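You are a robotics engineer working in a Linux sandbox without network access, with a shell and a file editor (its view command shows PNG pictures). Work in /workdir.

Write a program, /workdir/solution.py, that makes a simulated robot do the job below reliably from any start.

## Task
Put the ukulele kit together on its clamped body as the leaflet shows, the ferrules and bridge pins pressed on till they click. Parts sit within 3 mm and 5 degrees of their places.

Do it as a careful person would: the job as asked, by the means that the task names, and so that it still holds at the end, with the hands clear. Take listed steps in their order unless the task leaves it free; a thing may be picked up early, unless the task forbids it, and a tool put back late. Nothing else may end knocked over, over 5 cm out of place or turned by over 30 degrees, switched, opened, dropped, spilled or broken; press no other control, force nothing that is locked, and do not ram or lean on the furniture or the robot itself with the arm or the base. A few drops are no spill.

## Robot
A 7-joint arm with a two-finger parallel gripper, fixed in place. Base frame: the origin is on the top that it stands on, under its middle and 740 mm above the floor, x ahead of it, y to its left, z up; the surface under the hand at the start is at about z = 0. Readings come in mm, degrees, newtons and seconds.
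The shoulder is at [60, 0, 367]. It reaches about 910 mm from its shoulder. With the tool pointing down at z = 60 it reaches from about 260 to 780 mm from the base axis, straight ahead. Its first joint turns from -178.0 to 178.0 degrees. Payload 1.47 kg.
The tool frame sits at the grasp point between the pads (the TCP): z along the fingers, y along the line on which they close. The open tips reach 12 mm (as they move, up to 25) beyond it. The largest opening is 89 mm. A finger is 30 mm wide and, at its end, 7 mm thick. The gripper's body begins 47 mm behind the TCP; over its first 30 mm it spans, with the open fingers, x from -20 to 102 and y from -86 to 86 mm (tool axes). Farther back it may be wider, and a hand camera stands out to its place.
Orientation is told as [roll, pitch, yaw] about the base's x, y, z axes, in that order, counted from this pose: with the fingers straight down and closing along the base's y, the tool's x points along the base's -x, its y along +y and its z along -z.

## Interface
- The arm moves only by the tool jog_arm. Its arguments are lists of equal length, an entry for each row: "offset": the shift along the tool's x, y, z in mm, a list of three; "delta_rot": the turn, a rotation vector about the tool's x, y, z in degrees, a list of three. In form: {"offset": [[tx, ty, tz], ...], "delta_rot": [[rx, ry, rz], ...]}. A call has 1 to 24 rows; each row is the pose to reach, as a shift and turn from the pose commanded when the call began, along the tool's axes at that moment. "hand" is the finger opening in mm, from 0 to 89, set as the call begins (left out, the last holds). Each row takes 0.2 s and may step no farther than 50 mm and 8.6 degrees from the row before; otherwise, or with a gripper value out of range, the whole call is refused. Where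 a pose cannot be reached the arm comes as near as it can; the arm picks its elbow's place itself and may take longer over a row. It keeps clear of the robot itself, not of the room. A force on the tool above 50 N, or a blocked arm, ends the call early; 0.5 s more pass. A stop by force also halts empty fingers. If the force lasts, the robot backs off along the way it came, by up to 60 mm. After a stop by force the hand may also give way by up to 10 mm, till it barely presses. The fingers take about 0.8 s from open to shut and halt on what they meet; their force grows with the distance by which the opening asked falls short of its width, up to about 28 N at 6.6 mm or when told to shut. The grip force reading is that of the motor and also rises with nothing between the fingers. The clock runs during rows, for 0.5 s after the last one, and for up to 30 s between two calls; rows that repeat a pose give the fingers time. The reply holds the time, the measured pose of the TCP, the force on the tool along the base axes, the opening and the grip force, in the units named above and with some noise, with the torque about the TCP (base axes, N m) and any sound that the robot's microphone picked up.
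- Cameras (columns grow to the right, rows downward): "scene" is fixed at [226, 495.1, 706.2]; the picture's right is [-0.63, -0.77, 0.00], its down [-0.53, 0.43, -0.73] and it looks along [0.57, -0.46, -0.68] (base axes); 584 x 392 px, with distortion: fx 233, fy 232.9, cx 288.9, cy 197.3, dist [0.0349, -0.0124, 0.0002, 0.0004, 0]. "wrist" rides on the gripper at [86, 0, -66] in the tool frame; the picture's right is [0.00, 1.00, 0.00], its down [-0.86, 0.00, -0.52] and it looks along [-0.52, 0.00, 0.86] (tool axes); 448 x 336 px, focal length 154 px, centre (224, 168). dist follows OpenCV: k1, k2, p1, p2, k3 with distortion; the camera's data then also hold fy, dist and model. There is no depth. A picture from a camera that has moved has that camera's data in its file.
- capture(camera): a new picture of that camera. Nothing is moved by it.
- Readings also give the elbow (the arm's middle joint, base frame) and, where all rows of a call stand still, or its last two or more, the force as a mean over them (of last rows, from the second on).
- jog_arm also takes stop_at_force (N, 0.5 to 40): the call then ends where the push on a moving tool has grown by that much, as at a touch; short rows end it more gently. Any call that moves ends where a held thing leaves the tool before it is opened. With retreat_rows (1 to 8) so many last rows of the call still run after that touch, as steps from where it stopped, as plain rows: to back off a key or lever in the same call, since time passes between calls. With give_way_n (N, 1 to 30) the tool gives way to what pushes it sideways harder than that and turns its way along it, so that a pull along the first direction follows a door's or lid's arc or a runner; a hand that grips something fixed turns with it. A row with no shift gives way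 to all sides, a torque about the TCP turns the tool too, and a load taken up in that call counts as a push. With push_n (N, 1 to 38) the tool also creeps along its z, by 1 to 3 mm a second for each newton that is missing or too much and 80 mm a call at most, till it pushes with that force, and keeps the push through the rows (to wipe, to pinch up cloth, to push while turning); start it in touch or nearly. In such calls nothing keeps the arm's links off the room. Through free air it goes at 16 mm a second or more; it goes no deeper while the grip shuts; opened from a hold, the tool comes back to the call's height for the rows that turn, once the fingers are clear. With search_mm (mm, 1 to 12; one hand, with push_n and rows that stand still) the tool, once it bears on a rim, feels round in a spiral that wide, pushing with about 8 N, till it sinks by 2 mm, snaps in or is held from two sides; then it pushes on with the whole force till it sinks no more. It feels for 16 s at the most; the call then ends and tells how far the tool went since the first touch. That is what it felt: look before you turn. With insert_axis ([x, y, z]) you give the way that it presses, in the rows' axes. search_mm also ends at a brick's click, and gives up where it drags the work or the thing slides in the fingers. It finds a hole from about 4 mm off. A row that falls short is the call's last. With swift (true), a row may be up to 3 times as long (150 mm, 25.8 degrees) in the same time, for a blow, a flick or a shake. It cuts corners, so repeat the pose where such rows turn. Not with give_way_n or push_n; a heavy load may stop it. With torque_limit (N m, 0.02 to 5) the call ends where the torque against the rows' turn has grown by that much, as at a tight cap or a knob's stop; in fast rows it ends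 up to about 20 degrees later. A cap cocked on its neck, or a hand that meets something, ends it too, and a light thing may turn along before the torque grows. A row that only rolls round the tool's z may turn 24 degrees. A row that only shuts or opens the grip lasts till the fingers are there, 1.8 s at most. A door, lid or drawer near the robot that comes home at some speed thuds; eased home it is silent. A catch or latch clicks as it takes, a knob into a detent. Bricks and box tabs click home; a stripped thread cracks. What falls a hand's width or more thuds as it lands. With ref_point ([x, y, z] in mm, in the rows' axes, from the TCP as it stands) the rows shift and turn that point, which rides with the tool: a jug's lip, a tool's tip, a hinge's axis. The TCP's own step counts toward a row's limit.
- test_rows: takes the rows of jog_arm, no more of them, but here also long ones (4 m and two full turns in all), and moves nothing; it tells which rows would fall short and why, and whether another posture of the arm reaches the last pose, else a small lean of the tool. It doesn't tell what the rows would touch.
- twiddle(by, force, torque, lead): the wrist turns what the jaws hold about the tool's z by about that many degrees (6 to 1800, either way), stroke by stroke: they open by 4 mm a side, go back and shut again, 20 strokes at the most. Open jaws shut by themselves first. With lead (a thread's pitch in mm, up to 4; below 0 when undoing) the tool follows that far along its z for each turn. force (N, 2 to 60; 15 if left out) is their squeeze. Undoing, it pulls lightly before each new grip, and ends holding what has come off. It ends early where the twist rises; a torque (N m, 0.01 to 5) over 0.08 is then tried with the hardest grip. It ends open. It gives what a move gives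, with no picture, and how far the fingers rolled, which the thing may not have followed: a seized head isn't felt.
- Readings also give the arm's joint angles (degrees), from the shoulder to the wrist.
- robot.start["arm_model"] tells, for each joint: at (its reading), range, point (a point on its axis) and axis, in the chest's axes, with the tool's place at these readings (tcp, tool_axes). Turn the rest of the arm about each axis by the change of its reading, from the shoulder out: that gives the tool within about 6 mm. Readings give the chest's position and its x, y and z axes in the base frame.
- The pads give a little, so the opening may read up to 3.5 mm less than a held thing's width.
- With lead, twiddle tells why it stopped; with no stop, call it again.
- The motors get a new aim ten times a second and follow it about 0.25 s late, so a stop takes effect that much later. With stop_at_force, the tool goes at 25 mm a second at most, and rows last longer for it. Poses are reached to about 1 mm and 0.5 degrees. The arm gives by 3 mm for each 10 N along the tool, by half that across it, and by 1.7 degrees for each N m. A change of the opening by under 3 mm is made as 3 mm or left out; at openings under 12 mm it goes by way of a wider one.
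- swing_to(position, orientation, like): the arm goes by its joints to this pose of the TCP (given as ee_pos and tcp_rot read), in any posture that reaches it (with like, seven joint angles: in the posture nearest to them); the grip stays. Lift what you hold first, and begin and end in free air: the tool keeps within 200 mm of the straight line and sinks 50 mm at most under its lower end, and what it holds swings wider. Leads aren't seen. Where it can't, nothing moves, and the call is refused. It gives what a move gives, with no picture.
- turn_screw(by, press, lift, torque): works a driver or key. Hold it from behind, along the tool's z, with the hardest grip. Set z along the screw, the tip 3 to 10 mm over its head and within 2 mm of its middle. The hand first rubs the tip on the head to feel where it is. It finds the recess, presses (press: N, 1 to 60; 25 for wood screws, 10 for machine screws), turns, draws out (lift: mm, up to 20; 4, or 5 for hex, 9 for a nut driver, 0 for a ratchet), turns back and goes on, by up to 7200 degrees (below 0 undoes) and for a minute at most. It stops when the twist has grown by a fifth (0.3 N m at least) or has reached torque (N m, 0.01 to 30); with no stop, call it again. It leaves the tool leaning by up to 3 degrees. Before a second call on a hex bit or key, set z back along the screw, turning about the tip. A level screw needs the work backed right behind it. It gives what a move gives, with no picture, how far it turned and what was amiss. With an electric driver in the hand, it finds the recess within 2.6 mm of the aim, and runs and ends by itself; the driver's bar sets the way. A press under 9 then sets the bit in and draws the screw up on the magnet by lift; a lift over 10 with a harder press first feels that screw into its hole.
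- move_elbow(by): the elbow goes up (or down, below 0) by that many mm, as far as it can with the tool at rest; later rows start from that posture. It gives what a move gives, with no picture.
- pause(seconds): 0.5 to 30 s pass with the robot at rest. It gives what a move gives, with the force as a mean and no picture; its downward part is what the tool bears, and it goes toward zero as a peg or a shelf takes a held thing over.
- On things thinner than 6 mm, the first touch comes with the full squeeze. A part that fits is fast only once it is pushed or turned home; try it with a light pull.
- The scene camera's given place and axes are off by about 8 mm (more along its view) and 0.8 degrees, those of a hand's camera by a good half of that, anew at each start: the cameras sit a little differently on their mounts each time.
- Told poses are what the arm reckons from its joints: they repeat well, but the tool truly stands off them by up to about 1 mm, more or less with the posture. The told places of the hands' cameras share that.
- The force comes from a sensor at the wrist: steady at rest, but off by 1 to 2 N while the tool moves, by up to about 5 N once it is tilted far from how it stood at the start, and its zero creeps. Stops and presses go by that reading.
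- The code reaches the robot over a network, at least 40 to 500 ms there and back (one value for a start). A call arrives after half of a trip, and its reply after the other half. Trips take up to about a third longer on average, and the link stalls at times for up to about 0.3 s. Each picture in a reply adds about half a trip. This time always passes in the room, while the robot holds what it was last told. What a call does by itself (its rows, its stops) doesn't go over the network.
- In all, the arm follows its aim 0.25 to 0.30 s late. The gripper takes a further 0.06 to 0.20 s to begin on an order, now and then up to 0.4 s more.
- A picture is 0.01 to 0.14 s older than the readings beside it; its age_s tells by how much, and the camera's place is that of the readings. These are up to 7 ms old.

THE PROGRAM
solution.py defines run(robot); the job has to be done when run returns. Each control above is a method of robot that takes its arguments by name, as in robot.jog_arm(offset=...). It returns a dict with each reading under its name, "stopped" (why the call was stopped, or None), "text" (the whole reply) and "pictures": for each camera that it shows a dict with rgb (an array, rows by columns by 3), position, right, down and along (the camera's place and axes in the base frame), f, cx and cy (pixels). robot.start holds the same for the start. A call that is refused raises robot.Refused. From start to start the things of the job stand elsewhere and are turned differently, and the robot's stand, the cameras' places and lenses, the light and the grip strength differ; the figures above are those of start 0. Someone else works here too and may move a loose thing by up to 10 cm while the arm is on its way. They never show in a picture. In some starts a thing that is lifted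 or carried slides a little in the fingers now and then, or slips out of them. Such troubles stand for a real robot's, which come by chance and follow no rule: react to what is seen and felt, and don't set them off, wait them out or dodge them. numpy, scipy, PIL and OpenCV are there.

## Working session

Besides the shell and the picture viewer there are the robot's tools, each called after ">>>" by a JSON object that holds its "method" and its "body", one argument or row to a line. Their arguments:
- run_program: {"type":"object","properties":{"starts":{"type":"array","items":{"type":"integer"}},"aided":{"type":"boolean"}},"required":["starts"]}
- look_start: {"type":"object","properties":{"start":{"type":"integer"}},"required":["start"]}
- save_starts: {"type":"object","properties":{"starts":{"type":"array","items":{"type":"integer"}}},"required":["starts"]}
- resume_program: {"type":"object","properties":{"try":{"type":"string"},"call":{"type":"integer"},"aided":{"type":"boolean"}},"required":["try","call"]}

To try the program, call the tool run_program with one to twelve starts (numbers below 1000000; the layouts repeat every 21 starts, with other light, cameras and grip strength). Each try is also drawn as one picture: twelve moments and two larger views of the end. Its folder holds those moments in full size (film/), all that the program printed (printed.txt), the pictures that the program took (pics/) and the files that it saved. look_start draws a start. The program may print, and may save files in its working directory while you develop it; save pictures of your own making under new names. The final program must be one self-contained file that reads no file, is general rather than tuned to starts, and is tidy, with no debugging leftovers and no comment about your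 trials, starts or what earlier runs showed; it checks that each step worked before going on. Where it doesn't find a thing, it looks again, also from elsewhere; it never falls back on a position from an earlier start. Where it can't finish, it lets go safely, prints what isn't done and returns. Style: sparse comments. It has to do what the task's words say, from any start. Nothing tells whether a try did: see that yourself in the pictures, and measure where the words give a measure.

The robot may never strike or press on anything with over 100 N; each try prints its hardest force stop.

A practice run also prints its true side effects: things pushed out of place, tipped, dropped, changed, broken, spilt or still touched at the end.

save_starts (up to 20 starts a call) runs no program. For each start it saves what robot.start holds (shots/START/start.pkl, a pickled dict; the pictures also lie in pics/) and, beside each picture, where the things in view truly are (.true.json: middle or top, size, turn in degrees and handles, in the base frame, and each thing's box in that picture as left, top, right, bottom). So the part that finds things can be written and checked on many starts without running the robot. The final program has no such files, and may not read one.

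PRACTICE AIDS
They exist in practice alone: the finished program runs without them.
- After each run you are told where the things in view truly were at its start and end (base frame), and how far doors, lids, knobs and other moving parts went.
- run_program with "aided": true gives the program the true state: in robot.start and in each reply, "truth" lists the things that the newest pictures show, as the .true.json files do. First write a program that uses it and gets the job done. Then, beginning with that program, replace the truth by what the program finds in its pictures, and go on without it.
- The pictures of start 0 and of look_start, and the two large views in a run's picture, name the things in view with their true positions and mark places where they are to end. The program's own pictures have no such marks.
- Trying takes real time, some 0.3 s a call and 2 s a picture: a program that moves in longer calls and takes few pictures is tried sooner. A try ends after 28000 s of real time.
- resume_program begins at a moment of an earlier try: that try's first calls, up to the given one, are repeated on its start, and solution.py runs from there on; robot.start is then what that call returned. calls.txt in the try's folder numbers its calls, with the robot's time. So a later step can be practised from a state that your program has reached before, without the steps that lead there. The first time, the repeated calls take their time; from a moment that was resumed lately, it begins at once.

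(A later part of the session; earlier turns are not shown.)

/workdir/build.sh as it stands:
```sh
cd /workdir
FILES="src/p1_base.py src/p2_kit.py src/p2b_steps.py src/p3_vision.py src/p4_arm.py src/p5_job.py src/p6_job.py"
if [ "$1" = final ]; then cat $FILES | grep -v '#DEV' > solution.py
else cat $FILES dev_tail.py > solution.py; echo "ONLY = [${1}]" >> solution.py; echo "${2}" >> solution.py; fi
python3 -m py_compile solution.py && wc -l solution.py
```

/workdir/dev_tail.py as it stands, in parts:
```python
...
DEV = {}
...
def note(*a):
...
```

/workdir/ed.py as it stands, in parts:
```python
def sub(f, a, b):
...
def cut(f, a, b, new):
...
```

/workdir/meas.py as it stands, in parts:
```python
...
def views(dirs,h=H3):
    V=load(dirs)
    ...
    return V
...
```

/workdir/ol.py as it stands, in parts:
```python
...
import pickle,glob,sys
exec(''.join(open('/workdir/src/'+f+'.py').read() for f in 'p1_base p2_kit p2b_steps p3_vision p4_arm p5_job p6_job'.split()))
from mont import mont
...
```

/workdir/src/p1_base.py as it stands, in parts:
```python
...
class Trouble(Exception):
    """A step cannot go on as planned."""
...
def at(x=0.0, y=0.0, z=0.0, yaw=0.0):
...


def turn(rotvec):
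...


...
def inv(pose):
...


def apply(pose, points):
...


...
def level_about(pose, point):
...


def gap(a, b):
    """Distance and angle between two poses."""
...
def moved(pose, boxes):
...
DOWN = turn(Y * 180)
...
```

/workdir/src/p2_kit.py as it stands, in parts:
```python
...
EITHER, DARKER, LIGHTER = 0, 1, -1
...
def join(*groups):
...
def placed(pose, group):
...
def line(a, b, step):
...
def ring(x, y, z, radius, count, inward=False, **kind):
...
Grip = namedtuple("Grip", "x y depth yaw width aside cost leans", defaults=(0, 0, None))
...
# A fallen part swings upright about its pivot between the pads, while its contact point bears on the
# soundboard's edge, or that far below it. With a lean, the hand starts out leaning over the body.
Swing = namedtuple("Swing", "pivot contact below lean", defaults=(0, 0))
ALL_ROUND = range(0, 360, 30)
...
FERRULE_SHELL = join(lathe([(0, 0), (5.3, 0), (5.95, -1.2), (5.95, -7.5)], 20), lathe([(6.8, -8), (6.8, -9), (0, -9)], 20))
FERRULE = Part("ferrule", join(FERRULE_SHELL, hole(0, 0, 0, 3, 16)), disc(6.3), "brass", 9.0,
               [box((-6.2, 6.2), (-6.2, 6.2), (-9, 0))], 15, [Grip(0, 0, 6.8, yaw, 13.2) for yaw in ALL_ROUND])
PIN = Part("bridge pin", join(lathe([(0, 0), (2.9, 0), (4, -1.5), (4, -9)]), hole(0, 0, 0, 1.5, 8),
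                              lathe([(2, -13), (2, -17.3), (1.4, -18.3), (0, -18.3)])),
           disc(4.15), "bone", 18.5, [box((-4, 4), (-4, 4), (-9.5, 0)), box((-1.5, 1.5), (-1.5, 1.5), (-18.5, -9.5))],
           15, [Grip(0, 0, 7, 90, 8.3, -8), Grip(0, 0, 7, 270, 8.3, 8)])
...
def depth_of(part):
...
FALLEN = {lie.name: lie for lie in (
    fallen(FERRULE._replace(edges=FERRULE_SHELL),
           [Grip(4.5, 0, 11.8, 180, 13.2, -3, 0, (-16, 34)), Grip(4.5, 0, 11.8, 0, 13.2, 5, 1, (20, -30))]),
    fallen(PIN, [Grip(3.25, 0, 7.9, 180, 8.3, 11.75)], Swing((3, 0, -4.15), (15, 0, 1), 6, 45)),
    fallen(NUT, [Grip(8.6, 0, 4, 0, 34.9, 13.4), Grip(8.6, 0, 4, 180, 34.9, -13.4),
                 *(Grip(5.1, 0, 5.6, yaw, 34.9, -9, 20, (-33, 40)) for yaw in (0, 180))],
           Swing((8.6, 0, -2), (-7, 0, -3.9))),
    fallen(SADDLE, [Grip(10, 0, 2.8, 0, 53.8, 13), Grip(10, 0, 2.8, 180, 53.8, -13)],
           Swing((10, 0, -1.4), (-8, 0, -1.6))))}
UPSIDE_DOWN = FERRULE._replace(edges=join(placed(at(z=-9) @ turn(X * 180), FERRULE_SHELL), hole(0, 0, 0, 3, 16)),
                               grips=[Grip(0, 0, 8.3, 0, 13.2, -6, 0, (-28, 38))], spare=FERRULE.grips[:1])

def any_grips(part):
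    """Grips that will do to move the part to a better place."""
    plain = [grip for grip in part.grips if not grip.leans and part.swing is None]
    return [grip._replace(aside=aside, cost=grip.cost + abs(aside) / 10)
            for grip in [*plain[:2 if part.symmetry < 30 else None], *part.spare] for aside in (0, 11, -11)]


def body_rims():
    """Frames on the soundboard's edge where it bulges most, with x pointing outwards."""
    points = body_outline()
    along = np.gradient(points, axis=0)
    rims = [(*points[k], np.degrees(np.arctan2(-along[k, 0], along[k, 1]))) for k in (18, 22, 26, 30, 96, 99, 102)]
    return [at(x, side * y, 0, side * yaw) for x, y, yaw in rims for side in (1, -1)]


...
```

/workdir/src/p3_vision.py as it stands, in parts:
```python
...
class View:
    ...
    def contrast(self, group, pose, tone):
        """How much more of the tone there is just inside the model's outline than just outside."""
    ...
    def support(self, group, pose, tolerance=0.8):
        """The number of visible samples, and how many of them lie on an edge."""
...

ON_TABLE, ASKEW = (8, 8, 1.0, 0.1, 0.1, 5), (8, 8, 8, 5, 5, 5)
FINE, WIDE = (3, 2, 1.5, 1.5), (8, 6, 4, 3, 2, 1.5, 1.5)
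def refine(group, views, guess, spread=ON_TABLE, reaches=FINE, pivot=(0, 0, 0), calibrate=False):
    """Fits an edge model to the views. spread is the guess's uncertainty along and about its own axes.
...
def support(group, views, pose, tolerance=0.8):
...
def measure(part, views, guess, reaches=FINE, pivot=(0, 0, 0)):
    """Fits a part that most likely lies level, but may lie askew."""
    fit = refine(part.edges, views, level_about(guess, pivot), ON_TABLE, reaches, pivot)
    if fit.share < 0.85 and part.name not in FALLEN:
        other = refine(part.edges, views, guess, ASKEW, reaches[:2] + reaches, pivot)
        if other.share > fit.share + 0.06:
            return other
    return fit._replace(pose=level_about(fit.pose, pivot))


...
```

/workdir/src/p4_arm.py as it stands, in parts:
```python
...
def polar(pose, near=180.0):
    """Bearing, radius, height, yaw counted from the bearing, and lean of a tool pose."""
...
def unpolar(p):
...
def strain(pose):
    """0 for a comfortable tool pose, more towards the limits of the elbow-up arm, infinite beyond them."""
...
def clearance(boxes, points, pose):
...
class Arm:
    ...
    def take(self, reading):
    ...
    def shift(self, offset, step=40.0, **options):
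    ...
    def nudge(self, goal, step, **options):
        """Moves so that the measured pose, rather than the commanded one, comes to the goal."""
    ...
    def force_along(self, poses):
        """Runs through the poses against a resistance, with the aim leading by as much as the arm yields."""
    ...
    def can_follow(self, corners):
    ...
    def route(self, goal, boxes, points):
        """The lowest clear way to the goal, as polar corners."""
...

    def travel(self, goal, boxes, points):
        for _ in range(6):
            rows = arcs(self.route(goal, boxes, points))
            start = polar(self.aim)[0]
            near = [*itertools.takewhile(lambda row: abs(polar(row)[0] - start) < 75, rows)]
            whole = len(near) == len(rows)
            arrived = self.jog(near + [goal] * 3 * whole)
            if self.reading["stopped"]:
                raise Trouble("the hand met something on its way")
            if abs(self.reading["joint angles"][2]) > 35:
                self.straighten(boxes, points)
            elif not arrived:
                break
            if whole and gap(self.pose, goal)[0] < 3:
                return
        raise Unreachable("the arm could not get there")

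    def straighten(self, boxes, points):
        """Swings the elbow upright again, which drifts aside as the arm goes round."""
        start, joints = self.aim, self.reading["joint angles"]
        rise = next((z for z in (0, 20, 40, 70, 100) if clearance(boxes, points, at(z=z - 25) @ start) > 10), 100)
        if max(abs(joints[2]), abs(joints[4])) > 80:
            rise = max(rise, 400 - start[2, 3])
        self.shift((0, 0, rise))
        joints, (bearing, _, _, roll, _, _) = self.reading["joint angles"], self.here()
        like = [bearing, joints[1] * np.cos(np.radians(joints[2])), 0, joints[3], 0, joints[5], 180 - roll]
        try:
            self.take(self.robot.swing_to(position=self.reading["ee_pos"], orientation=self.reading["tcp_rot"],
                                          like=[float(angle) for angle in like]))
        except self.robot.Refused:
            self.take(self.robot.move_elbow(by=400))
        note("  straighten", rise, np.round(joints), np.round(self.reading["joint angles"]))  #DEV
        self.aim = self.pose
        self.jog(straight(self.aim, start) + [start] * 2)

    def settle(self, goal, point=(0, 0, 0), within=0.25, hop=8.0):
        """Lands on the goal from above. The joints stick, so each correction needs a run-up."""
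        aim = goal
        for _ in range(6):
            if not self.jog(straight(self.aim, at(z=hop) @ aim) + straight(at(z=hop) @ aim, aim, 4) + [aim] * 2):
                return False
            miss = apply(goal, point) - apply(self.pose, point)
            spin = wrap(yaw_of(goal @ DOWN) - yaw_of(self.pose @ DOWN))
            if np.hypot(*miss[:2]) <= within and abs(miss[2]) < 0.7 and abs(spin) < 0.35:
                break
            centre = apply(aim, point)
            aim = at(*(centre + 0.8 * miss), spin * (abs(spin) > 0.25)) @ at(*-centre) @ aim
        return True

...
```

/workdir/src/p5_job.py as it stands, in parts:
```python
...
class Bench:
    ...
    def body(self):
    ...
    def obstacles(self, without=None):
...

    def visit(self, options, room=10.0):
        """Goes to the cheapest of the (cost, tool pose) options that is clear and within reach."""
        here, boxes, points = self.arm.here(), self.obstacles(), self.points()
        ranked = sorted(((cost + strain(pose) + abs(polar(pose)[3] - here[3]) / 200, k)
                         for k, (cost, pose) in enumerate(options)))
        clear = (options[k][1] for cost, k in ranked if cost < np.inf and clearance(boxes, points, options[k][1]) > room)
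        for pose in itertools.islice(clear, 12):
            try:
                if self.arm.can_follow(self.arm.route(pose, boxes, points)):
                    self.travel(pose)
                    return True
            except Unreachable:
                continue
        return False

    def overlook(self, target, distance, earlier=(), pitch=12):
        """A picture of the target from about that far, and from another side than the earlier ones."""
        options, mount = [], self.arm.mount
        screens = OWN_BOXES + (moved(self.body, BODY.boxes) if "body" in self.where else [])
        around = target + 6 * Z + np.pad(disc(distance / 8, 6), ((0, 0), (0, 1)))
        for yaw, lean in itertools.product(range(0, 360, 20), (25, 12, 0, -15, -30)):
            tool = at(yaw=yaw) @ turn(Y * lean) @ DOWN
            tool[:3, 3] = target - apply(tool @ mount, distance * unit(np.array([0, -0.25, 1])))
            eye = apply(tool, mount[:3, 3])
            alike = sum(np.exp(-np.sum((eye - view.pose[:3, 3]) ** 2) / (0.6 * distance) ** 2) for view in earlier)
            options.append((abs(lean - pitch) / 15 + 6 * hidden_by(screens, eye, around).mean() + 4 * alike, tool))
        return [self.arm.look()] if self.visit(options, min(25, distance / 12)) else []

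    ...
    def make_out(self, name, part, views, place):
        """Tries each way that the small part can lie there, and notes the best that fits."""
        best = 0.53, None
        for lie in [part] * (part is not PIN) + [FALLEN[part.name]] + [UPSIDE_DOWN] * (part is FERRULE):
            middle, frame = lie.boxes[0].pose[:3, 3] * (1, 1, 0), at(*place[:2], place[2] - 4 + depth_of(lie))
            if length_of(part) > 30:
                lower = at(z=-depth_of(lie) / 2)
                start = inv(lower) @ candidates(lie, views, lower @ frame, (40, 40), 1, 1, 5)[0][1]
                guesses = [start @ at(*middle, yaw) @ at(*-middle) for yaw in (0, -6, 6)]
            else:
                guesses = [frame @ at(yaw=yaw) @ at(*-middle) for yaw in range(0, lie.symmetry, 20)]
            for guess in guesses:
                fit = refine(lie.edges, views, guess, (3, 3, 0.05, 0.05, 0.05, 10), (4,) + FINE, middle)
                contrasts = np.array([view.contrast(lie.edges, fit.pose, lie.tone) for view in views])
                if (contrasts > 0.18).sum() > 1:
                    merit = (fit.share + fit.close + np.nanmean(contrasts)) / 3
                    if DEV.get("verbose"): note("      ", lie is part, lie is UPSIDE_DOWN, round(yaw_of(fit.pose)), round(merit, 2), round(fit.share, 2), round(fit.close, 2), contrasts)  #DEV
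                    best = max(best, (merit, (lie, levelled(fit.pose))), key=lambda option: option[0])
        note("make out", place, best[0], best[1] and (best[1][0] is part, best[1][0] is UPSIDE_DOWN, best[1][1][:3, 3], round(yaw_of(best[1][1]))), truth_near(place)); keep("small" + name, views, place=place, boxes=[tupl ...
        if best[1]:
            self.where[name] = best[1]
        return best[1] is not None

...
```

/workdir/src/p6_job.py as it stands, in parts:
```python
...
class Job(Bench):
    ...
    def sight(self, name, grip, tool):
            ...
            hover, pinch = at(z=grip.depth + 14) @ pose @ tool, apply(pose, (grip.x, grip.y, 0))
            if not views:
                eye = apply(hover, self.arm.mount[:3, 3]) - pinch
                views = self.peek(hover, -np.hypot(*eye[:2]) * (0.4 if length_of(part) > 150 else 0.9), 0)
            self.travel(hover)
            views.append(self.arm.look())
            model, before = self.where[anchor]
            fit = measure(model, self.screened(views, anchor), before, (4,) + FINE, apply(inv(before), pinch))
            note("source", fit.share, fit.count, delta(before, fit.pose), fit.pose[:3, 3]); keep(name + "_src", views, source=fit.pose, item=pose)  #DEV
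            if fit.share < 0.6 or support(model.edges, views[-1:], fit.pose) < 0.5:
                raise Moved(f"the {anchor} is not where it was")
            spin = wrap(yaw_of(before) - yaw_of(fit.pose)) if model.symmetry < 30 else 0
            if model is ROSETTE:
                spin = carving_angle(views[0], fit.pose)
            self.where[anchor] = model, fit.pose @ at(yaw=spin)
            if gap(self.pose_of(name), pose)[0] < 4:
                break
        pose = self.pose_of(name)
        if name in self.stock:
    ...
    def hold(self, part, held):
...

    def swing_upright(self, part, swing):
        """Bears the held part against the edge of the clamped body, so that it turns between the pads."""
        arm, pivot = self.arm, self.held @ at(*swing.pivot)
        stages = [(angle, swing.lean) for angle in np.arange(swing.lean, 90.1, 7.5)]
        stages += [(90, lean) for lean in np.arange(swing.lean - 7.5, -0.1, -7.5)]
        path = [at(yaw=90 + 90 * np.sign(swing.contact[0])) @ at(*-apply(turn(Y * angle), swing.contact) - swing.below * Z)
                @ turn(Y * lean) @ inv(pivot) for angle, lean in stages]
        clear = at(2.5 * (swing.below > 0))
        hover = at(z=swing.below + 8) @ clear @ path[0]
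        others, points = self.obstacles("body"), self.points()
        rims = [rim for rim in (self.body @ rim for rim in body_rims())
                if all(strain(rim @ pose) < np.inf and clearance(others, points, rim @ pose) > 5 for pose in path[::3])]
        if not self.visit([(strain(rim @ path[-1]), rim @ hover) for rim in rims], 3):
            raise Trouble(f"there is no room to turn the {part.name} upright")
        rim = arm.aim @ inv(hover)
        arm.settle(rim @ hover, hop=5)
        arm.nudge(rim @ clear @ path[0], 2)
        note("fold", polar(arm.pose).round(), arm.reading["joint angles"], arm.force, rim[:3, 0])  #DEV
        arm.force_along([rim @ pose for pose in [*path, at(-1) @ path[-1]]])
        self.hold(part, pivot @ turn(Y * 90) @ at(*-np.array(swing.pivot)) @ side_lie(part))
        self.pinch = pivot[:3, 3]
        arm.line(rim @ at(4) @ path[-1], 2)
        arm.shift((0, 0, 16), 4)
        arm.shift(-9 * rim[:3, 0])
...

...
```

```bash
cd /workdir && cat ed.py && cat > e1.py <<'E'
from ed import *
sub('p3_vision','''    fit = refine(part.edges, views, level_about(guess, pivot), ON_TABLE, reaches, pivot)
    if fit.share < 0.85 and part.name not in FALLEN:''','''    small = part.name in FALLEN
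    fit = refine(part.edges, views, level_about(guess, pivot), LEVEL if small else ON_TABLE, reaches, pivot)
    if fit.share < 0.85 and not small:''')
sub('p3_vision','ON_TABLE, ASKEW = (8, 8, 1.0, 0.1, 0.1, 5), (8, 8, 8, 5, 5, 5)','LEVEL, ON_TABLE, ASKEW = (3, 3, 0.05, 0.05, 0.05, 10), (8, 8, 1.0, 0.1, 0.1, 5), (8, 8, 8, 5, 5, 5)')
sub('p5_job','refine(lie.edges, views, guess, (3, 3, 0.05, 0.05, 0.05, 10), (4,) + FINE, middle)','refine(lie.edges, views, guess, LEVEL, (4,) + FINE, middle)')
sub('p6_job','''            if fit.share < 0.6 or support(model.edges, views[-1:], fit.pose) < 0.5:
''','''            stray = model.name in FALLEN
            if (fit.share < 0.4 or views[-1].contrast(model.edges, fit.pose, model.tone) < 0.1 if stray else
                    fit.share < 0.6 or support(model.edges, views[-1:], fit.pose) < 0.5):
''')
sub('p6_job','''note("source", fit.share,''','''note("source", fit.share, views[-1].contrast(model.edges, fit.pose, model.tone),''')
sub('p2_kit','Swing((8.6, 0, -2), (-7, 0, -3.9))','Swing((8.6, 0, -2), (-4.8, 0, -3.9))')
sub('p2_kit','Swing((10, 0, -1.4), (-8, 0, -1.6))','Swing((10, 0, -1.4), (-5.6, 0, -1.6))')
cut('p2_kit','UPSIDE_DOWN = FERRULE','def any_grips','''def inverted(part, grips):
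    over = at(z=-depth_of(part)) @ turn(X * 180)
    return part._replace(edges=placed(over, part.edges), boxes=moved(over, part.boxes), grips=grips,
                         spare=[grips[0]._replace(aside=0, leans=None)])


UPSIDE_DOWN = {lie.name: lie for lie in (
    inverted(FERRULE._replace(edges=join(FERRULE_SHELL, ring(0, 0, -9, 3, 16, inward=True, face=-Z, beyond=DARKER, rim=True))),
             [Grip(0, 0, 8.3, 0, 13.2, -6, 0, (-28, 38))]),
    inverted(PIN, [Grip(0, 0, 16, 0, 8.3, 8, 0, (0, 40))]))}


''')
sub('p5_job','''[FALLEN[part.name]] + [UPSIDE_DOWN] * (part is FERRULE):''','''[lies[part.name] for lies in (FALLEN, UPSIDE_DOWN) if part.name in lies]:''')
sub('p5_job','lie is part, lie is UPSIDE_DOWN,','lie is part, lie is UPSIDE_DOWN.get(part.name),')
sub('p5_job','best[1][0] is UPSIDE_DOWN,','best[1][0] is UPSIDE_DOWN.get(part.name),')
sub('p2_kit','for k in (18, 22, 26, 30, 96, 99, 102)]','for k in np.r_[2:43:4, 90:103:4]]')
cut('p6_job','    def swing_upright','        self.hold(part, pivot @','''    def swing_path(self, swing, lean):
        """The tool's poses, in the frame of the soundboard's edge, that turn the held part upright."""
        stages = [(angle, lean) for angle in np.arange(lean, 90.1, 7.5)]
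        stages += [(90, less) for less in np.arange(lean - 7.5, -0.1, -7.5)]
        facing, grasp = at(yaw=90 + 90 * np.sign(swing.contact[0])), inv(self.held @ at(*swing.pivot))
        path = [facing @ at(*-apply(turn(Y * angle), swing.contact) - swing.below * Z) @ turn(Y * lean) @ grasp
                for angle, lean in stages]
        flush = [(-1, 0, 0)] if swing.below else [(0, 0, -3), (0, 0, -6), (-1.5, 0, -6)]
        return path + [at(*shift) @ path[-1] for shift in flush]

    def swing_upright(self, part, swing):
        """Bears the held part against the edge of the clamped body, so that it turns between the pads."""
        arm, pivot, clear = self.arm, self.held @ at(*swing.pivot), at(2.5 * (swing.below > 0))
        others, points = self.obstacles("body"), self.points()
        for lean in swing.leans:
            path = self.swing_path(swing, lean)
            hover = at(z=swing.below + 8) @ clear @ path[0]
            rims = [(max(strain(rim @ pose) for pose in path[::3]), rim) for rim in self.body @ body_rims()]
            if self.visit([(cost, rim @ hover) for cost, rim in rims if cost < np.inf
                           and all(clearance(others, points, rim @ pose) > 5 for pose in path[::3])], 3):
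                break
        else:
            raise Trouble(f"there is no room to turn the {part.name} upright")
        rim = arm.aim @ inv(hover)
        arm.settle(rim @ hover, hop=5)
        arm.nudge(rim @ clear @ path[0], 2)
        note("fold", lean, polar(arm.pose).round(), arm.reading["joint angles"], arm.force, rim[:3, 0])  #DEV
        arm.force_along(rim @ path)
''')
sub('p6_job','arm.line(rim @ at(4) @ path[-1], 2)\n        arm.shift((0, 0, 16), 4)','arm.line(rim @ at(5) @ path[-1], 2)\n        arm.shift((0, 0, 22), 4)')
sub('p2_kit','''soundboard's edge, or that far below it. With a lean, the hand starts out leaning over the body.
Swing = namedtuple("Swing", "pivot contact below lean", defaults=(0, 0))''','''soundboard's edge, or that far below it. The hand starts out leaning over the body by one of the leans.
Swing = namedtuple("Swing", "pivot contact below leans", defaults=(0, (0,)))''')
sub('p2_kit','(15, 0, 1), 6, 45))','(15, 0, 1), 6, (45, 37.5, 30)))')
sub('p4_arm','''            if abs(self.reading["joint angles"][2]) > 35:
                self.straighten(boxes, points)
            elif not arrived:
                break
            if whole and gap(self.pose, goal)[0] < 3:
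                return
''','''            if abs(self.reading["joint angles"][2]) > 35:
                self.straighten(boxes, points)
            elif not arrived:
                shortfalls += 1
            if whole and gap(self.pose, goal)[0] < 3 + shortfalls:
                return
            if shortfalls == 3:
                break
            if shortfalls == 2 or abs(self.reading["joint angles"][2]) > 55:
                self.unwind()
''')
sub('p4_arm','''    def travel(self, goal, boxes, points):
        for _ in range(6):''','''    def travel(self, goal, boxes, points):
        shortfalls = 0
        for _ in range(7):''')
sub('p4_arm','''    def settle(self''','''    def unwind(self):
        """Rises clear of everything and swings into an easy posture."""
        bearing, radius, height, *_ = self.here()
        self.shift((0, 0, max(170 - height, 0)))
        self.line(unpolar([bearing, np.clip(radius, 330, 520), max(height, 360), *self.here()[3:]]))
        if self.pose[2, 3] > 280:
            pose = unpolar([bearing, 400, 380, 180, 0, 0])
            self.swing(pose, [bearing, -8, 0, 127, 0, 61, 0])
        note("  unwind", self.reading["joint angles"], self.pose[:3, 3])  #DEV

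    def swing(self, pose, like):
        """Goes to the pose by the joints, into the posture nearest to the given one; False if it cannot."""
        angles = Rotation.from_matrix((pose @ DOWN)[:3, :3]).as_euler("xyz", degrees=True)
        try:
            self.take(self.robot.swing_to(position=pose[:3, 3].tolist(), orientation=angles.tolist(),
                                          like=[float(angle) for angle in like]))
        except self.robot.Refused:
            return False
        self.aim = self.pose
        return True

    def settle(self''')
cut('p4_arm','''        try:
            self.take(self.robot.swing_to(position=self.reading''','''        note("  straighten"''','''        if not self.swing(self.pose, like):
            self.take(self.robot.move_elbow(by=400))
''')
cut('p5_job','    def visit','    def overlook','''    def visit(self, options, room=10.0):
        """Goes to the cheapest of the (cost, tool pose) options that is clear and within reach."""
        here, boxes, points = self.arm.here(), self.obstacles(), self.points()
        ranked = sorted(((cost + strain(pose) + abs(polar(pose)[3] - here[3]) / 200, k)
                         for k, (cost, pose) in enumerate(options)))
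        clear = (options[k][1] for cost, k in ranked if cost < np.inf and clearance(boxes, points, options[k][1]) > room)
        poses = []
        for pose in itertools.islice(clear, 12):
            poses.append(pose)
            if self.try_travel(pose):
                return True
        if poses:
            self.arm.unwind()
        return any(self.try_travel(pose) for pose in poses)

    def try_travel(self, goal):
        try:
            if self.arm.can_follow(self.arm.route(goal, self.obstacles(), self.points())):
                self.travel(goal)
                return True
        except Unreachable:
            note("  unreachable", polar(goal).round())  #DEV
        return False

''')
E
python3 e1.py; cat kin.py | head -30
```

```text
def sub(f, a, b):
    f='/workdir/src/'+f+'.py'; s=open(f).read(); assert s.count(a)==1, (f, s.count(a), a); open(f,'w').write(s.replace(a,b))
def cut(f, a, b, new):
    f='/workdir/src/'+f+'.py'; s=open(f).read(); assert s.count(a)==1,(f,a,s.count(a)); i=s.index(a); j=s.index(b,i+1) if b else len(s); open(f,'w').write(s[:i]+new+s[j:])
import numpy as np,pickle
from lib0 import *
class Kin:
    def __init__(s,start):
        m=start['arm_model']; s.at=np.array(m['at']); s.P=np.array(m['point'])+start['chest position']; s.W=np.array(m['axis']); s.W/=np.linalg.norm(s.W,axis=1)[:,None]
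        s.tcp=np.array(m['tcp'])+start['chest position']; s.T=np.array(m['tool_axes']).T; s.lim=np.array(m['range'])
    def fk(s,q):
        R=np.eye(3);t=np.zeros(3);P=[];W=[]
        for p,w,d in zip(s.P,s.W,np.radians(np.array(q)-s.at)):
            P.append(R@p+t);W.append(R@w)
            r=Rot.from_rotvec(w*d).as_matrix(); t=t+R@(p-r@p); R=R@r
        return R@s.tcp+t,R@s.T,np.array(P),np.array(W)
if __name__=='__main__':
    np.set_printoptions(suppress=True,precision=2)
    for i in (0,13):
        k=Kin(pickle.load(open(f'shots/{i}/start.pkl','rb')))
        for x in k.fk(np.zeros(7)): print(x)
    for q in ([11.0, -23.5, -19.7, 169.3, -14.7, 33.7, -175.1],[135.2, -97.3, -101.4, 135.4, -73.0, 87.2, -89.9]): print(k.fk(q)[0])
```

```bash
cd /workdir && cat > e1.py <<'E'
from ed import *
sub('p4_arm','max(170 - height, 0)','max(200 - height, 0)')
sub('p4_arm','''            pose = unpolar([bearing, 400, 380, 180, 0, 0])
            self.swing(pose, [bearing, -8, 0, 127, 0, 61, 0])''','''            self.swing(unpolar([bearing, 400, 380, 180, 0, 0]), [bearing, -15, 0, 124, 0, 71, 0])''')
sub('p6_job','for rim in self.body @ body_rims()]','for rim in self.body @ np.array(body_rims())]')
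sub('p6_job','arm.force_along(rim @ path)','arm.force_along([rim @ pose for pose in path])')
E
python3 e1.py; python3 t3.py; sh build.sh '' 'ATTEMPTS=4; DEV["short"]=1'
```

```text
make out [ 182.63 -365.78    4.  ] 0.8605416180175028 (False, False, array([ 179.97, -341.81,    3.01]), -4) None
make out [ 124.93 -343.71    4.  ] 0.8110498322380914 (False, False, array([ 120.85, -343.5 ,    8.15]), 4) None
make out [166.89 564.26   4.  ] 0.7497459601306314 (False, False, array([173.27, 566.97,   8.15]), -143) None
[50.0, -370.0, 5.0] 0 make out [  51. -369.    4.] 0.622681316831943 (True, False, array([  49.58, -369.79,    9.  ]), 15) None
[165.0, -370.0, 6.0] 90 make out [ 166. -369.    4.] 0.6362022767222024 (False, False, array([ 169.38, -371.84,   12.5 ]), 155) None
[324.0, -412.0, 6.0] 90 make out [ 325. -411.    4.] 0.5720981829534701 (False, False, array([ 328.39, -414.32,   12.5 ]), 158) None
[265.0, 679.0, 5.0] 180 make out [266. 680.   4.] 0.7373823270653234 (False, True, array([264.51, 679.96,   9.  ]), -47) None
[241.0, -260.0, 5.0] 0 make out [ 242. -259.    4.] 0.7403753525731521 (True, False, array([ 241.1 , -259.98,    9.  ]), 16) None
[366.0, -304.0, 6.0] 90 make out [ 367. -303.    4.] 0.6439614184503633 (False, False, array([ 369.79, -305.69,   12.5 ]), 144) None
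[237.0, -324.0, 3.0] 90 make out [ 238. -323.    4.] 0.53 None None
[359.0, -378.0, 6.0] 0 make out [ 360. -377.    4.] 0.848502569780575 (True, False, array([ 358.91, -378.61,   12.  ]), 141) None
false ones
make out [ 199.6 -118.2   13. ] 0.53 None None
make out [ 250.33 -229.61    4.  ] 0.53 None None
make out [  16.45 -499.73    4.  ] 0.53 None None
make out [137.91 464.2   13.  ] 0.53 None None
make out [159.91 456.2   17.  ] 0.53 None None
make out [137.91 464.2   13.  ] 0.53 None None
make out [119.91 450.2   13.  ] 0.53 None None
make out [139.91 464.2   13.  ] 0.53 None None
make out [159.91 456.2   17.  ] 0.53 None None
make out [121.82 424.34  13.  ] 0.53 None None
make out [123.82 424.34  17.  ] 0.53 None None
make out [321.82 442.34   4.  ] 0.53 None None
make out [368.12 120.46   4.  ] 0.53 None None
ferrule [1, 1]
bridge pin [14]
nut [13, 13, 1, 1]
saddle [12, 12]
1906 solution.pyTraceback (most recent call last):
  File "/workdir/t3.py", line 15, in <module>
    for n,l in [*FALLEN.items(),('inv',UPSIDE_DOWN)]: print(n,[len(tools_for([g])) for g in l.grips])
                                                                                            ^^^^^^^
AttributeError: 'dict' object has no attribute 'grips'
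```

>>> {"method": "run_program", "body": {
  "starts": [29,30,31,32,33,34,35,36,37,38,39,40]
}}

```text
start 29: the program ran to its end; ended at 2251 s after 1259 calls; force stops 0; side effects: none; picture: runs/023_start29/film.png
truly, at the start (base frame, mm): ukulele neck middle [395.0, 526.0, 31.0], turned -92.0 degrees; fretboard middle [127.0, 379.0, 15.0], turned -94.0 degrees; bridge middle [143.0, 561.0, 5.0], turned -30.0 degrees; carved rosette middle [230.0, 633.0, 6.0], turned -124.0 degrees; bone nut middle [454.0, -109.0, 18.0], turned -4.0 degrees; bone saddle middle [492.0, -111.0, 19.0], turned -4.0 degrees; brass ferrule middle [380.0, -83.0, 18.0], turned -94.0 degrees; bridge pin middle [301.0, -118.0, 14.0], turned -94.0 degrees; brass ferrule middle [377.0, -123.0, 18.0], turned -94.0 degrees; brass ferrule middle [415.0, -86.0, 18.0], turned -94.0 degrees; brass ferrule middle [413.0, -126.0, 18.0], turned -94.0 degrees; parts holder middle [396.0, -105.0, 8.0], turned -94.0 degrees; mug middle [620.0, -290.0, 48.0], turned 0.0 degrees; leaflet middle [595.0, 332.0, 133.0], turned -95.0 degrees
truly, at the end (base frame, mm): ukulele neck middle [279.0, 360.0, 51.0], turned -90.0 degrees; fretboard middle [279.0, 288.0, 69.0], turned -89.0 degrees; bridge middle [280.0, 41.0, 71.0], turned -90.0 degrees; carved rosette middle [280.0, 148.0, 65.0], turned -150.0 degrees; bone nut middle [278.0, 396.0, 71.0], turned -90.0 degrees; bone saddle middle [280.0, 49.0, 76.0], turned -90.0 degrees; brass ferrule middle [295.0, 484.0, 64.0], turned -7.0 degrees; brass ferrule middle [261.0, 484.0, 64.0], turned 0.0 degrees; brass ferrule middle [295.0, 442.0, 64.0], turned -20.0 degrees; brass ferrule middle [430.0, -243.0, 5.0],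 turned 51.0 degrees; parts holder middle [396.0, -105.0, 8.0], turned -94.0 degrees; fretboard rest middle [127.0, 380.0, 6.0], turned -94.0 degrees
ferrule 4 - the ferrule 4 would not go in
ferrule 4 - the ferrule 4 is not where it was
ferrule 4 - the ferrule 4 would not go in
ferrule 4 - the ferrule 4 would not go in
failed: ['ferrule 4']

start 30: the program ran to its end; ended at 2438 s after 1475 calls; force stops 1, the hardest at 52 N; side effects: none; picture: runs/023_start30/film.png
truly, at the start (base frame, mm): ukulele neck middle [569.0, 48.0, 31.0], turned -135.0 degrees; fretboard middle [325.0, 136.0, 15.0], turned -144.0 degrees; bridge middle [485.0, 310.0, 5.0], turned -62.0 degrees; carved rosette middle [632.0, 271.0, 6.0], turned -136.0 degrees; bone nut middle [225.0, -363.0, 18.0], turned -14.0 degrees; bone saddle middle [262.0, -372.0, 19.0], turned -14.0 degrees; parts holder middle [169.0, -349.0, 8.0], turned -104.0 degrees; mug middle [233.0, -643.0, 48.0], turned -45.0 degrees
truly, at the end (base frame, mm): ukulele neck middle [454.0, 58.0, 51.0], turned -135.0 degrees; fretboard middle [402.0, 7.0, 69.0], turned -135.0 degrees; bridge middle [227.0, -169.0, 71.0], turned -135.0 degrees; carved rosette middle [302.0, -93.0, 65.0], turned 165.0 degrees; bone nut middle [478.0, 84.0, 71.0], turned -135.0 degrees; bone saddle middle [233.0, -164.0, 76.0], turned -135.0 degrees; brass ferrule middle [529.0, 158.0, 64.0], turned -10.0 degrees; bridge pin middle [237.0, -189.0, 77.0], turned -146.0 degrees; parts holder middle [169.0, -349.0, 8.0], turned -104.0 degrees; fretboard rest middle [326.0, 137.0, 6.0], turned -144.0 degrees; leaflet middle [617.0, -222.0, 133.0], turned -139.0 degrees
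ferrule 3 - the ferrule 3 would not go in
bridge pin 1 - it slipped out of the fingers
bridge pin 3 - the bridge pin 3 would not go in
bridge pin 3 - the hand met something on its way
bridge pin 3 - it slipped out of the fingers
bridge pin 3 - the bridge pin 3 was not found
failed: ['bridge pin 3']

start 31: the program ran to its end; ended at 1338 s after 829 calls; force stops 0; side effects: none; picture: runs/023_start31/film.png
truly, at the start (base frame, mm): ukulele neck middle [622.0, 98.0, 31.0], turned -135.0 degrees; fretboard middle [233.0, 97.0, 15.0], turned -141.0 degrees; bridge middle [456.0, 290.0, 5.0], turned -54.0 degrees; carved rosette middle [551.0, 276.0, 6.0], turned -163.0 degrees; bone nut middle [197.0, -370.0, 18.0], turned -41.0 degrees; bone saddle middle [225.0, -395.0, 19.0], turned -41.0 degrees; fretboard rest middle [235.0, 98.0, 6.0], turned -141.0 degrees; neck rest middle [620.0, 96.0, 14.0], turned -135.0 degrees
truly, at the end (base frame, mm): ukulele neck middle [455.0, 57.0, 51.0], turned -136.0 degrees; fretboard middle [403.0, 6.0, 69.0], turned -136.0 degrees; bridge middle [227.0, -169.0, 71.0], turned -135.0 degrees; carved rosette middle [303.0, -93.0, 65.0], turned 135.0 degrees; bone nut middle [481.0, 81.0, 71.0], turned -136.0 degrees; bone saddle middle [233.0, -163.0, 76.0], turned -135.0 degrees; brass ferrule middle [525.0, 102.0, 64.0], turned -49.0 degrees; brass ferrule middle [501.0, 126.0, 64.0], turned -53.0 degrees; parts holder middle [154.0, -331.0, 8.0], turned -131.0 degrees; fretboard rest middle [235.0, 98.0, 6.0], turned -141.0 degrees; leaflet middle [620.0, -173.0, 133.0], turned -137.0 degrees
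failed: []

start 32: the program ran to its end; ended at 1769 s after 1092 calls; force stops 0; side effects: none; picture: runs/023_start32/film.png
truly, at the start (base frame, mm): ukulele neck middle [465.0, -474.0, 31.0], turned 133.0 degrees; fretboard middle [531.0, -153.0, 15.0], turned 128.0 degrees; bridge middle [688.0, -286.0, 5.0], turned -99.0 degrees; carved rosette middle [727.0, -451.0, 6.0], turned 117.0 degrees; bone nut middle [180.0, 68.0, 18.0], turned -137.0 degrees; bone saddle middle [152.0, 42.0, 19.0], turned -137.0 degrees; brass ferrule middle [249.0, 105.0, 18.0], turned 133.0 degrees; bridge pin middle [277.0, 186.0, 14.0], turned 133.0 degrees; bridge pin middle [251.0, 161.0, 14.0], turned 133.0 degrees; fretboard rest middle [532.0, -154.0, 6.0], turned 128.0 degrees; parts holder middle [222.0, 107.0, 8.0], turned 133.0 degrees
truly, at the end (base frame, mm): ukulele neck middle [481.0, -312.0, 51.0], turned 135.0 degrees; fretboard middle [431.0, -262.0, 69.0], turned 135.0 degrees; bridge middle [255.0, -85.0, 71.0], turned 135.0 degrees; carved rosette middle [331.0, -161.0, 65.0], turned -165.0 degrees; bone nut middle [507.0, -338.0, 71.0], turned -45.0 degrees; bone saddle middle [672.0, -247.0, 6.0], turned 120.0 degrees; brass ferrule middle [557.0, -412.0, 64.0], turned 56.0 degrees; brass ferrule middle [581.0, -388.0, 64.0], turned 64.0 degrees; brass ferrule middle [527.0, -382.0, 64.0], turned 64.0 degrees; brass ferrule middle [551.0, -358.0, 64.0], turned 67.0 degrees; neck rest middle [464.0, -472.0, 14.0], turned 133.0 degrees; leaflet middle [200.0, -485.0, 133.0], turned 138.0 degrees; fretboard rest middle [532.0, -154.0, 6.0], turned 128.0 degrees
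saddle - the saddle is not where it was
saddle - the saddle was not found
saddle - the fingers did not get hold of the saddle
saddle - the fingers did not get hold of the saddle
failed: ['saddle']

start 33: the program ran to its end; ended at 1393 s after 869 calls; force stops 0; side effects: none; picture: runs/023_start33/film.png
truly, at the start (base frame, mm): ukulele neck middle [588.0, 42.0, 31.0], turned -136.0 degrees; fretboard middle [345.0, 166.0, 15.0], turned -149.0 degrees; bridge middle [482.0, 333.0, 5.0], turned -31.0 degrees; carved rosette middle [531.0, 241.0, 6.0], turned -156.0 degrees; bone nut middle [124.0, -335.0, 18.0], turned -35.0 degrees; bone saddle middle [155.0, -356.0, 19.0], turned -35.0 degrees; brass ferrule middle [73.0, -275.0, 18.0], turned -125.0 degrees; brass ferrule middle [50.0, -308.0, 18.0], turned -125.0 degrees; brass ferrule middle [102.0, -295.0, 18.0], turned -125.0 degrees; brass ferrule middle [79.0, -328.0, 18.0], turned -125.0 degrees; mug middle [234.0, -643.0, 48.0], turned -45.0 degrees; parts holder middle [76.0, -302.0, 8.0], turned -125.0 degrees; leaflet middle [657.0, -181.0, 133.0], turned -129.0 degrees
truly, at the end (base frame, mm): ukulele neck middle [454.0, 56.0, 51.0], turned -136.0 degrees; fretboard middle [402.0, 5.0, 69.0], turned -135.0 degrees; bridge middle [227.0, -169.0, 71.0], turned -135.0 degrees; carved rosette middle [302.0, -94.0, 65.0], turned 165.0 degrees; bone nut middle [479.0, 81.0, 71.0], turned -135.0 degrees; bone saddle middle [232.0, -164.0, 76.0], turned -135.0 degrees; bridge pin middle [237.0, -189.0, 76.0], turned -105.0 degrees; brass ferrule middle [500.0, 125.0, 64.0], turned -15.0 degrees; parts holder middle [76.0, -302.0, 8.0], turned -125.0 degrees;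 fretboard rest middle [346.0, 166.0, 6.0], turned -149.0 degrees
failed: []

start 34: the program ran to its end; ended at 1709 s after 1338 calls; force stops 0; side effects: none; picture: runs/023_start34/film.png
truly, at the start (base frame, mm): ukulele neck middle [383.0, -38.0, 31.0], turned -94.0 degrees; fretboard middle [97.0, -241.0, 15.0], turned -88.0 degrees; bridge middle [172.0, -10.0, 5.0], turned -21.0 degrees; carved rosette middle [248.0, 72.0, 6.0], turned -95.0 degrees; bone nut middle [294.0, -665.0, 18.0], turned 9.0 degrees; bone saddle middle [332.0, -659.0, 19.0], turned 9.0 degrees; brass ferrule middle [216.0, -658.0, 18.0], turned -81.0 degrees; bridge pin middle [147.0, -709.0, 14.0], turned -81.0 degrees; brass ferrule middle [222.0, -697.0, 18.0], turned -81.0 degrees; brass ferrule middle [251.0, -652.0, 18.0], turned -81.0 degrees; bridge pin middle [183.0, -703.0, 14.0], turned -81.0 degrees; brass ferrule middle [258.0, -691.0, 18.0], turned -81.0 degrees; leaflet middle [572.0, -270.0, 133.0], turned -94.0 degrees; neck rest middle [383.0, -40.0, 14.0], turned -94.0 degrees
truly, at the end (base frame, mm): ukulele neck middle [280.0, -190.0, 51.0], turned -90.0 degrees; fretboard middle [280.0, -261.0, 69.0], turned -90.0 degrees; bridge middle [172.0, -10.0, 5.0], turned -21.0 degrees; carved rosette middle [281.0, -402.0, 65.0], turned -180.0 degrees; bone nut middle [280.0, -154.0, 71.0], turned 90.0 degrees; bone saddle middle [332.0, -659.0, 19.0], turned 9.0 degrees; bridge pin middle [147.0, -709.0, 14.0], turned -81.0 degrees; bridge pin middle [183.0, -703.0, 14.0], turned -81.0 degrees; neck rest middle [383.0, -40.0, 14.0], turned -94.0 degrees; fretboard rest middle [97.0, -240.0, 6.0], turned -88.0 degrees
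ferrule 3 - it slipped out of the fingers
ferrule 3 - the fingers met something on the way to the ferrule 3
ferrule 3 - the fingers met something on the way to the ferrule 3
ferrule 4 - the ferrule 4 would not go in
bridge - the arm could not get there
bridge - the arm could not get there
bridge - the arm could not get there
bridge - the bridge was not found
failed: ['bridge', 'bridge pin 1', 'bridge pin 2', 'bridge pin 3', 'bridge pin 4', 'saddle']

start 35: the program ran to its end; ended at 1192 s after 791 calls; force stops 0; side effects: none; picture: runs/023_start35/film.png
truly, at the start (base frame, mm): ukulele neck middle [376.0, 31.0, 31.0], turned -91.0 degrees; fretboard middle [140.0, -222.0, 15.0], turned -92.0 degrees; bridge middle [201.0, 14.0, 5.0], turned 1.0 degrees; carved rosette middle [217.0, 125.0, 6.0], turned -117.0 degrees; bone nut middle [282.0, -621.0, 18.0], turned 38.0 degrees; bone saddle middle [312.0, -598.0, 19.0], turned 38.0 degrees; brass ferrule middle [210.0, -651.0, 18.0], turned -52.0 degrees; bridge pin middle [174.0, -730.0, 14.0], turned -52.0 degrees; brass ferrule middle [234.0, -683.0, 18.0], turned -52.0 degrees; bridge pin middle [178.0, -676.0, 14.0], turned -52.0 degrees; brass ferrule middle [238.0, -629.0, 18.0], turned -52.0 degrees; bridge pin middle [202.0, -708.0, 14.0], turned -52.0 degrees; brass ferrule middle [263.0, -661.0, 18.0], turned -52.0 degrees; leaflet middle [580.0, -194.0, 133.0], turned -95.0 degrees
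truly, at the end (base frame, mm): ukulele neck middle [281.0, -139.0, 51.0], turned -90.0 degrees; fretboard middle [280.0, -211.0, 69.0], turned -90.0 degrees; bridge middle [201.0, 14.0, 5.0], turned 1.0 degrees; carved rosette middle [280.0, -352.0, 65.0], turned 120.0 degrees; bone nut middle [279.0, -102.0, 71.0], turned 90.0 degrees; bone saddle middle [312.0, -598.0, 19.0], turned 38.0 degrees; brass ferrule middle [298.0, -15.0, 64.0], turned 21.0 degrees; brass ferrule middle [264.0, -15.0, 64.0], turned 136.0 degrees; brass ferrule middle [298.0, -57.0, 64.0], turned 14.0 degrees; brass ferrule middle [264.0, -57.0, 64.0], turned -29.0 degrees; neck rest middle [376.0, 29.0, 14.0], turned -91.0 degrees; fretboard rest middle [140.0, -220.0, 6.0], turned -92.0 degrees
ferrule 4 - it slipped out of the fingers
fretboard - it slipped out of the fingers
fretboard - the fretboard cannot be reached
bridge - the arm could not get there
bridge - the arm could not get there
bridge - the arm could not get there
bridge - the arm could not get there
failed: ['bridge', 'bridge pin 1', 'bridge pin 2', 'bridge pin 3', 'bridge pin 4', 'saddle']

start 36: the program ran to its end; ended at 1210 s after 872 calls; force stops 0; side effects: none; picture: runs/023_start36/film.png
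truly, at the start (base frame, mm): ukulele neck middle [652.0, 115.0, 31.0], turned -134.0 degrees; fretboard middle [360.0, 163.0, 15.0], turned -101.0 degrees; bridge middle [505.0, 273.0, 5.0], turned -72.0 degrees; carved rosette middle [577.0, 235.0, 6.0], turned -132.0 degrees; bone nut middle [220.0, -361.0, 18.0], turned -37.0 degrees; bone saddle middle [251.0, -384.0, 19.0], turned -37.0 degrees; brass ferrule middle [172.0, -299.0, 18.0], turned -127.0 degrees; brass ferrule middle [147.0, -331.0, 18.0], turned -127.0 degrees; brass ferrule middle [200.0, -321.0, 18.0], turned -127.0 degrees; brass ferrule middle [176.0, -353.0, 18.0], turned -127.0 degrees; leaflet middle [566.0, -248.0, 133.0], turned -133.0 degrees
truly, at the end (base frame, mm): ukulele neck middle [454.0, 58.0, 51.0], turned -135.0 degrees; fretboard middle [403.0, 7.0, 69.0], turned -135.0 degrees; bridge middle [227.0, -169.0, 71.0], turned -135.0 degrees; carved rosette middle [303.0, -93.0, 65.0], turned -165.0 degrees; bone nut middle [480.0, 84.0, 71.0], turned -135.0 degrees; bone saddle middle [232.0, -163.0, 76.0], turned -135.0 degrees; brass ferrule middle [499.0, 128.0, 64.0], turned -39.0 degrees; parts holder middle [175.0, -326.0, 8.0], turned -127.0 degrees; leaflet middle [566.0, -248.0, 133.0], turned -133.0 degrees; fretboard rest middle [360.0, 164.0, 6.0], turned -101.0 degrees
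failed: []

start 37: the program ran to its end; ended at 1766 s after 1100 calls; force stops 0; side effects: none; picture: runs/023_start37/film.png
truly, at the start (base frame, mm): ukulele neck middle [647.0, -385.0, 31.0], turned -176.0 degrees; fretboard middle [495.0, -94.0, 15.0], turned -177.0 degrees; bridge middle [733.0, -53.0, 5.0], turned -57.0 degrees; carved rosette middle [682.0, -167.0, 6.0], turned 174.0 degrees; bone nut middle [91.0, -433.0, 18.0], turned -66.0 degrees; bone saddle middle [106.0, -468.0, 19.0], turned -66.0 degrees; parts holder middle [67.0, -380.0, 8.0], turned -156.0 degrees; leaflet middle [515.0, -576.0, 133.0], turned -179.0 degrees; fretboard rest middle [497.0, -94.0, 6.0], turned -177.0 degrees
truly, at the end (base frame, mm): ukulele neck middle [560.0, -280.0, 51.0], turned 180.0 degrees; fretboard middle [488.0, -280.0, 69.0], turned 180.0 degrees; bridge middle [240.0, -280.0, 71.0], turned 180.0 degrees; carved rosette middle [348.0, -280.0, 65.0], turned 150.0 degrees; bone nut middle [596.0, -279.0, 71.0], turned 180.0 degrees; bone saddle middle [248.0, -281.0, 76.0], turned 180.0 degrees; brass ferrule middle [642.0, -263.0, 64.0], turned -97.0 degrees; parts holder middle [67.0, -380.0, 8.0], turned -156.0 degrees; fretboard rest middle [497.0, -94.0, 6.0], turned -177.0 degrees; leaflet middle [515.0, -576.0, 133.0], turned -179.0 degrees
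ferrule 1 - it slipped out of the fingers
ferrule 3 - it slipped out of the fingers
ferrule 3 - the ferrule 3 did not click
failed: []

start 38: the program ran to its end; ended at 1495 s after 908 calls; force stops 0; side effects: none; picture: runs/023_start38/film.png
truly, at the start (base frame, mm): ukulele neck middle [561.0, 24.0, 31.0], turned -128.0 degrees; fretboard middle [333.0, 76.0, 15.0], turned -137.0 degrees; bridge middle [318.0, 214.0, 5.0], turned -40.0 degrees; carved rosette middle [440.0, 200.0, 6.0], turned -157.0 degrees; bone nut middle [105.0, -429.0, 18.0], turned -53.0 degrees; bone saddle middle [128.0, -459.0, 19.0], turned -53.0 degrees; bridge pin middle [30.0, -295.0, 14.0], turned -143.0 degrees; brass ferrule middle [75.0, -356.0, 18.0], turned -143.0 degrees; brass ferrule middle [43.0, -380.0, 18.0], turned -143.0 degrees; brass ferrule middle [97.0, -385.0, 18.0], turned -143.0 degrees; brass ferrule middle [65.0, -409.0, 18.0], turned -143.0 degrees; parts holder middle [70.0, -383.0, 8.0], turned -143.0 degrees; leaflet middle [497.0, -335.0, 133.0], turned -130.0 degrees; mug middle [163.0, -714.0, 48.0], turned -45.0 degrees
truly, at the end (base frame, mm): ukulele neck middle [382.0, -13.0, 51.0], turned -135.0 degrees; fretboard middle [332.0, -64.0, 69.0], turned -135.0 degrees; bridge middle [156.0, -239.0, 71.0], turned -135.0 degrees; carved rosette middle [232.0, -164.0, 65.0], turned 134.0 degrees; bone nut middle [408.0, 12.0, 71.0], turned -135.0 degrees; bone saddle middle [162.0, -235.0, 76.0], turned -135.0 degrees; brass ferrule middle [428.0, 57.0, 64.0], turned -50.0 degrees; parts holder middle [70.0, -382.0, 8.0], turned -143.0 degrees; leaflet middle [497.0, -335.0, 133.0], turned -130.0 degrees;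 fretboard rest middle [334.0, 77.0, 6.0], turned -137.0 degrees
failed: []

start 39: the program ran to its end; ended at 1396 s after 885 calls; force stops 0; side effects: none; picture: runs/023_start39/film.png
truly, at the start (base frame, mm): ukulele neck middle [654.0, 97.0, 31.0], turned -132.0 degrees; fretboard middle [306.0, 157.0, 15.0], turned -146.0 degrees; bridge middle [443.0, 266.0, 5.0], turned -39.0 degrees; carved rosette middle [613.0, 278.0, 6.0], turned -144.0 degrees; bone nut middle [131.0, -388.0, 18.0], turned -70.0 degrees; bone saddle middle [144.0, -424.0, 19.0], turned -70.0 degrees; brass ferrule middle [125.0, -309.0, 18.0], turned -160.0 degrees; brass ferrule middle [87.0, -323.0, 18.0], turned -160.0 degrees; brass ferrule middle [137.0, -343.0, 18.0], turned -160.0 degrees; brass ferrule middle [99.0, -357.0, 18.0], turned -160.0 degrees; leaflet middle [589.0, -241.0, 133.0], turned -141.0 degrees
truly, at the end (base frame, mm): ukulele neck middle [452.0, 58.0, 51.0], turned -135.0 degrees; fretboard middle [402.0, 7.0, 69.0], turned -135.0 degrees; bridge middle [226.0, -169.0, 71.0], turned -135.0 degrees; carved rosette middle [302.0, -93.0, 65.0], turned 165.0 degrees; bone nut middle [478.0, 83.0, 71.0], turned -134.0 degrees; bone saddle middle [232.0, -164.0, 76.0], turned -136.0 degrees; brass ferrule middle [498.0, 128.0, 64.0], turned -52.0 degrees; parts holder middle [112.0, -333.0, 8.0], turned -160.0 degrees; leaflet middle [589.0, -241.0, 133.0], turned -141.0 degrees; fretboard rest middle [308.0, 158.0, 6.0], turned -146.0 degrees
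ferrule 1 - it slipped out of the fingers
failed: []

start 40: the program ran to its end; ended at 1502 s after 995 calls; force stops 0; side effects: none; picture: runs/023_start40/film.png
truly, at the start (base frame, mm): ukulele neck middle [395.0, 390.0, 31.0], turned -93.0 degrees; fretboard middle [174.0, 249.0, 15.0], turned -95.0 degrees; bridge middle [62.0, 357.0, 5.0], turned 29.0 degrees; carved rosette middle [204.0, 477.0, 6.0], turned -110.0 degrees; bone nut middle [280.0, -274.0, 18.0], turned -23.0 degrees; bone saddle middle [315.0, -289.0, 19.0], turned -23.0 degrees; brass ferrule middle [218.0, -226.0, 18.0], turned -113.0 degrees; brass ferrule middle [202.0, -262.0, 18.0], turned -113.0 degrees; brass ferrule middle [251.0, -240.0, 18.0], turned -113.0 degrees; brass ferrule middle [235.0, -276.0, 18.0], turned -113.0 degrees; parts holder middle [226.0, -251.0, 8.0], turned -113.0 degrees; mug middle [620.0, -390.0, 48.0], turned 0.0 degrees
truly, at the end (base frame, mm): ukulele neck middle [282.0, 260.0, 51.0], turned -91.0 degrees; fretboard middle [281.0, 188.0, 69.0], turned -90.0 degrees; bridge middle [280.0, -59.0, 71.0], turned -91.0 degrees; carved rosette middle [280.0, 48.0, 65.0], turned -180.0 degrees; bone nut middle [282.0, 296.0, 71.0], turned -90.0 degrees; bone saddle middle [280.0, -51.0, 76.0], turned -91.0 degrees; brass ferrule middle [300.0, 384.0, 64.0], turned 1.0 degrees; brass ferrule middle [300.0, 342.0, 64.0], turned 7.0 degrees; brass ferrule middle [266.0, 384.0, 64.0], turned -38.0 degrees; brass ferrule middle [266.0, 342.0, 64.0], turned -8.0 degrees; parts holder middle [226.0, -251.0, 8.0], turned -113.0 degrees; fretboard rest middle [174.0, 250.0, 6.0], turned -95.0 degrees
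ferrule 2 - the ferrule 2 is not in the holder
ferrule 3 - the ferrule 3 is not in the holder
ferrule 3 - the ferrule 3 was not found
failed: []
```

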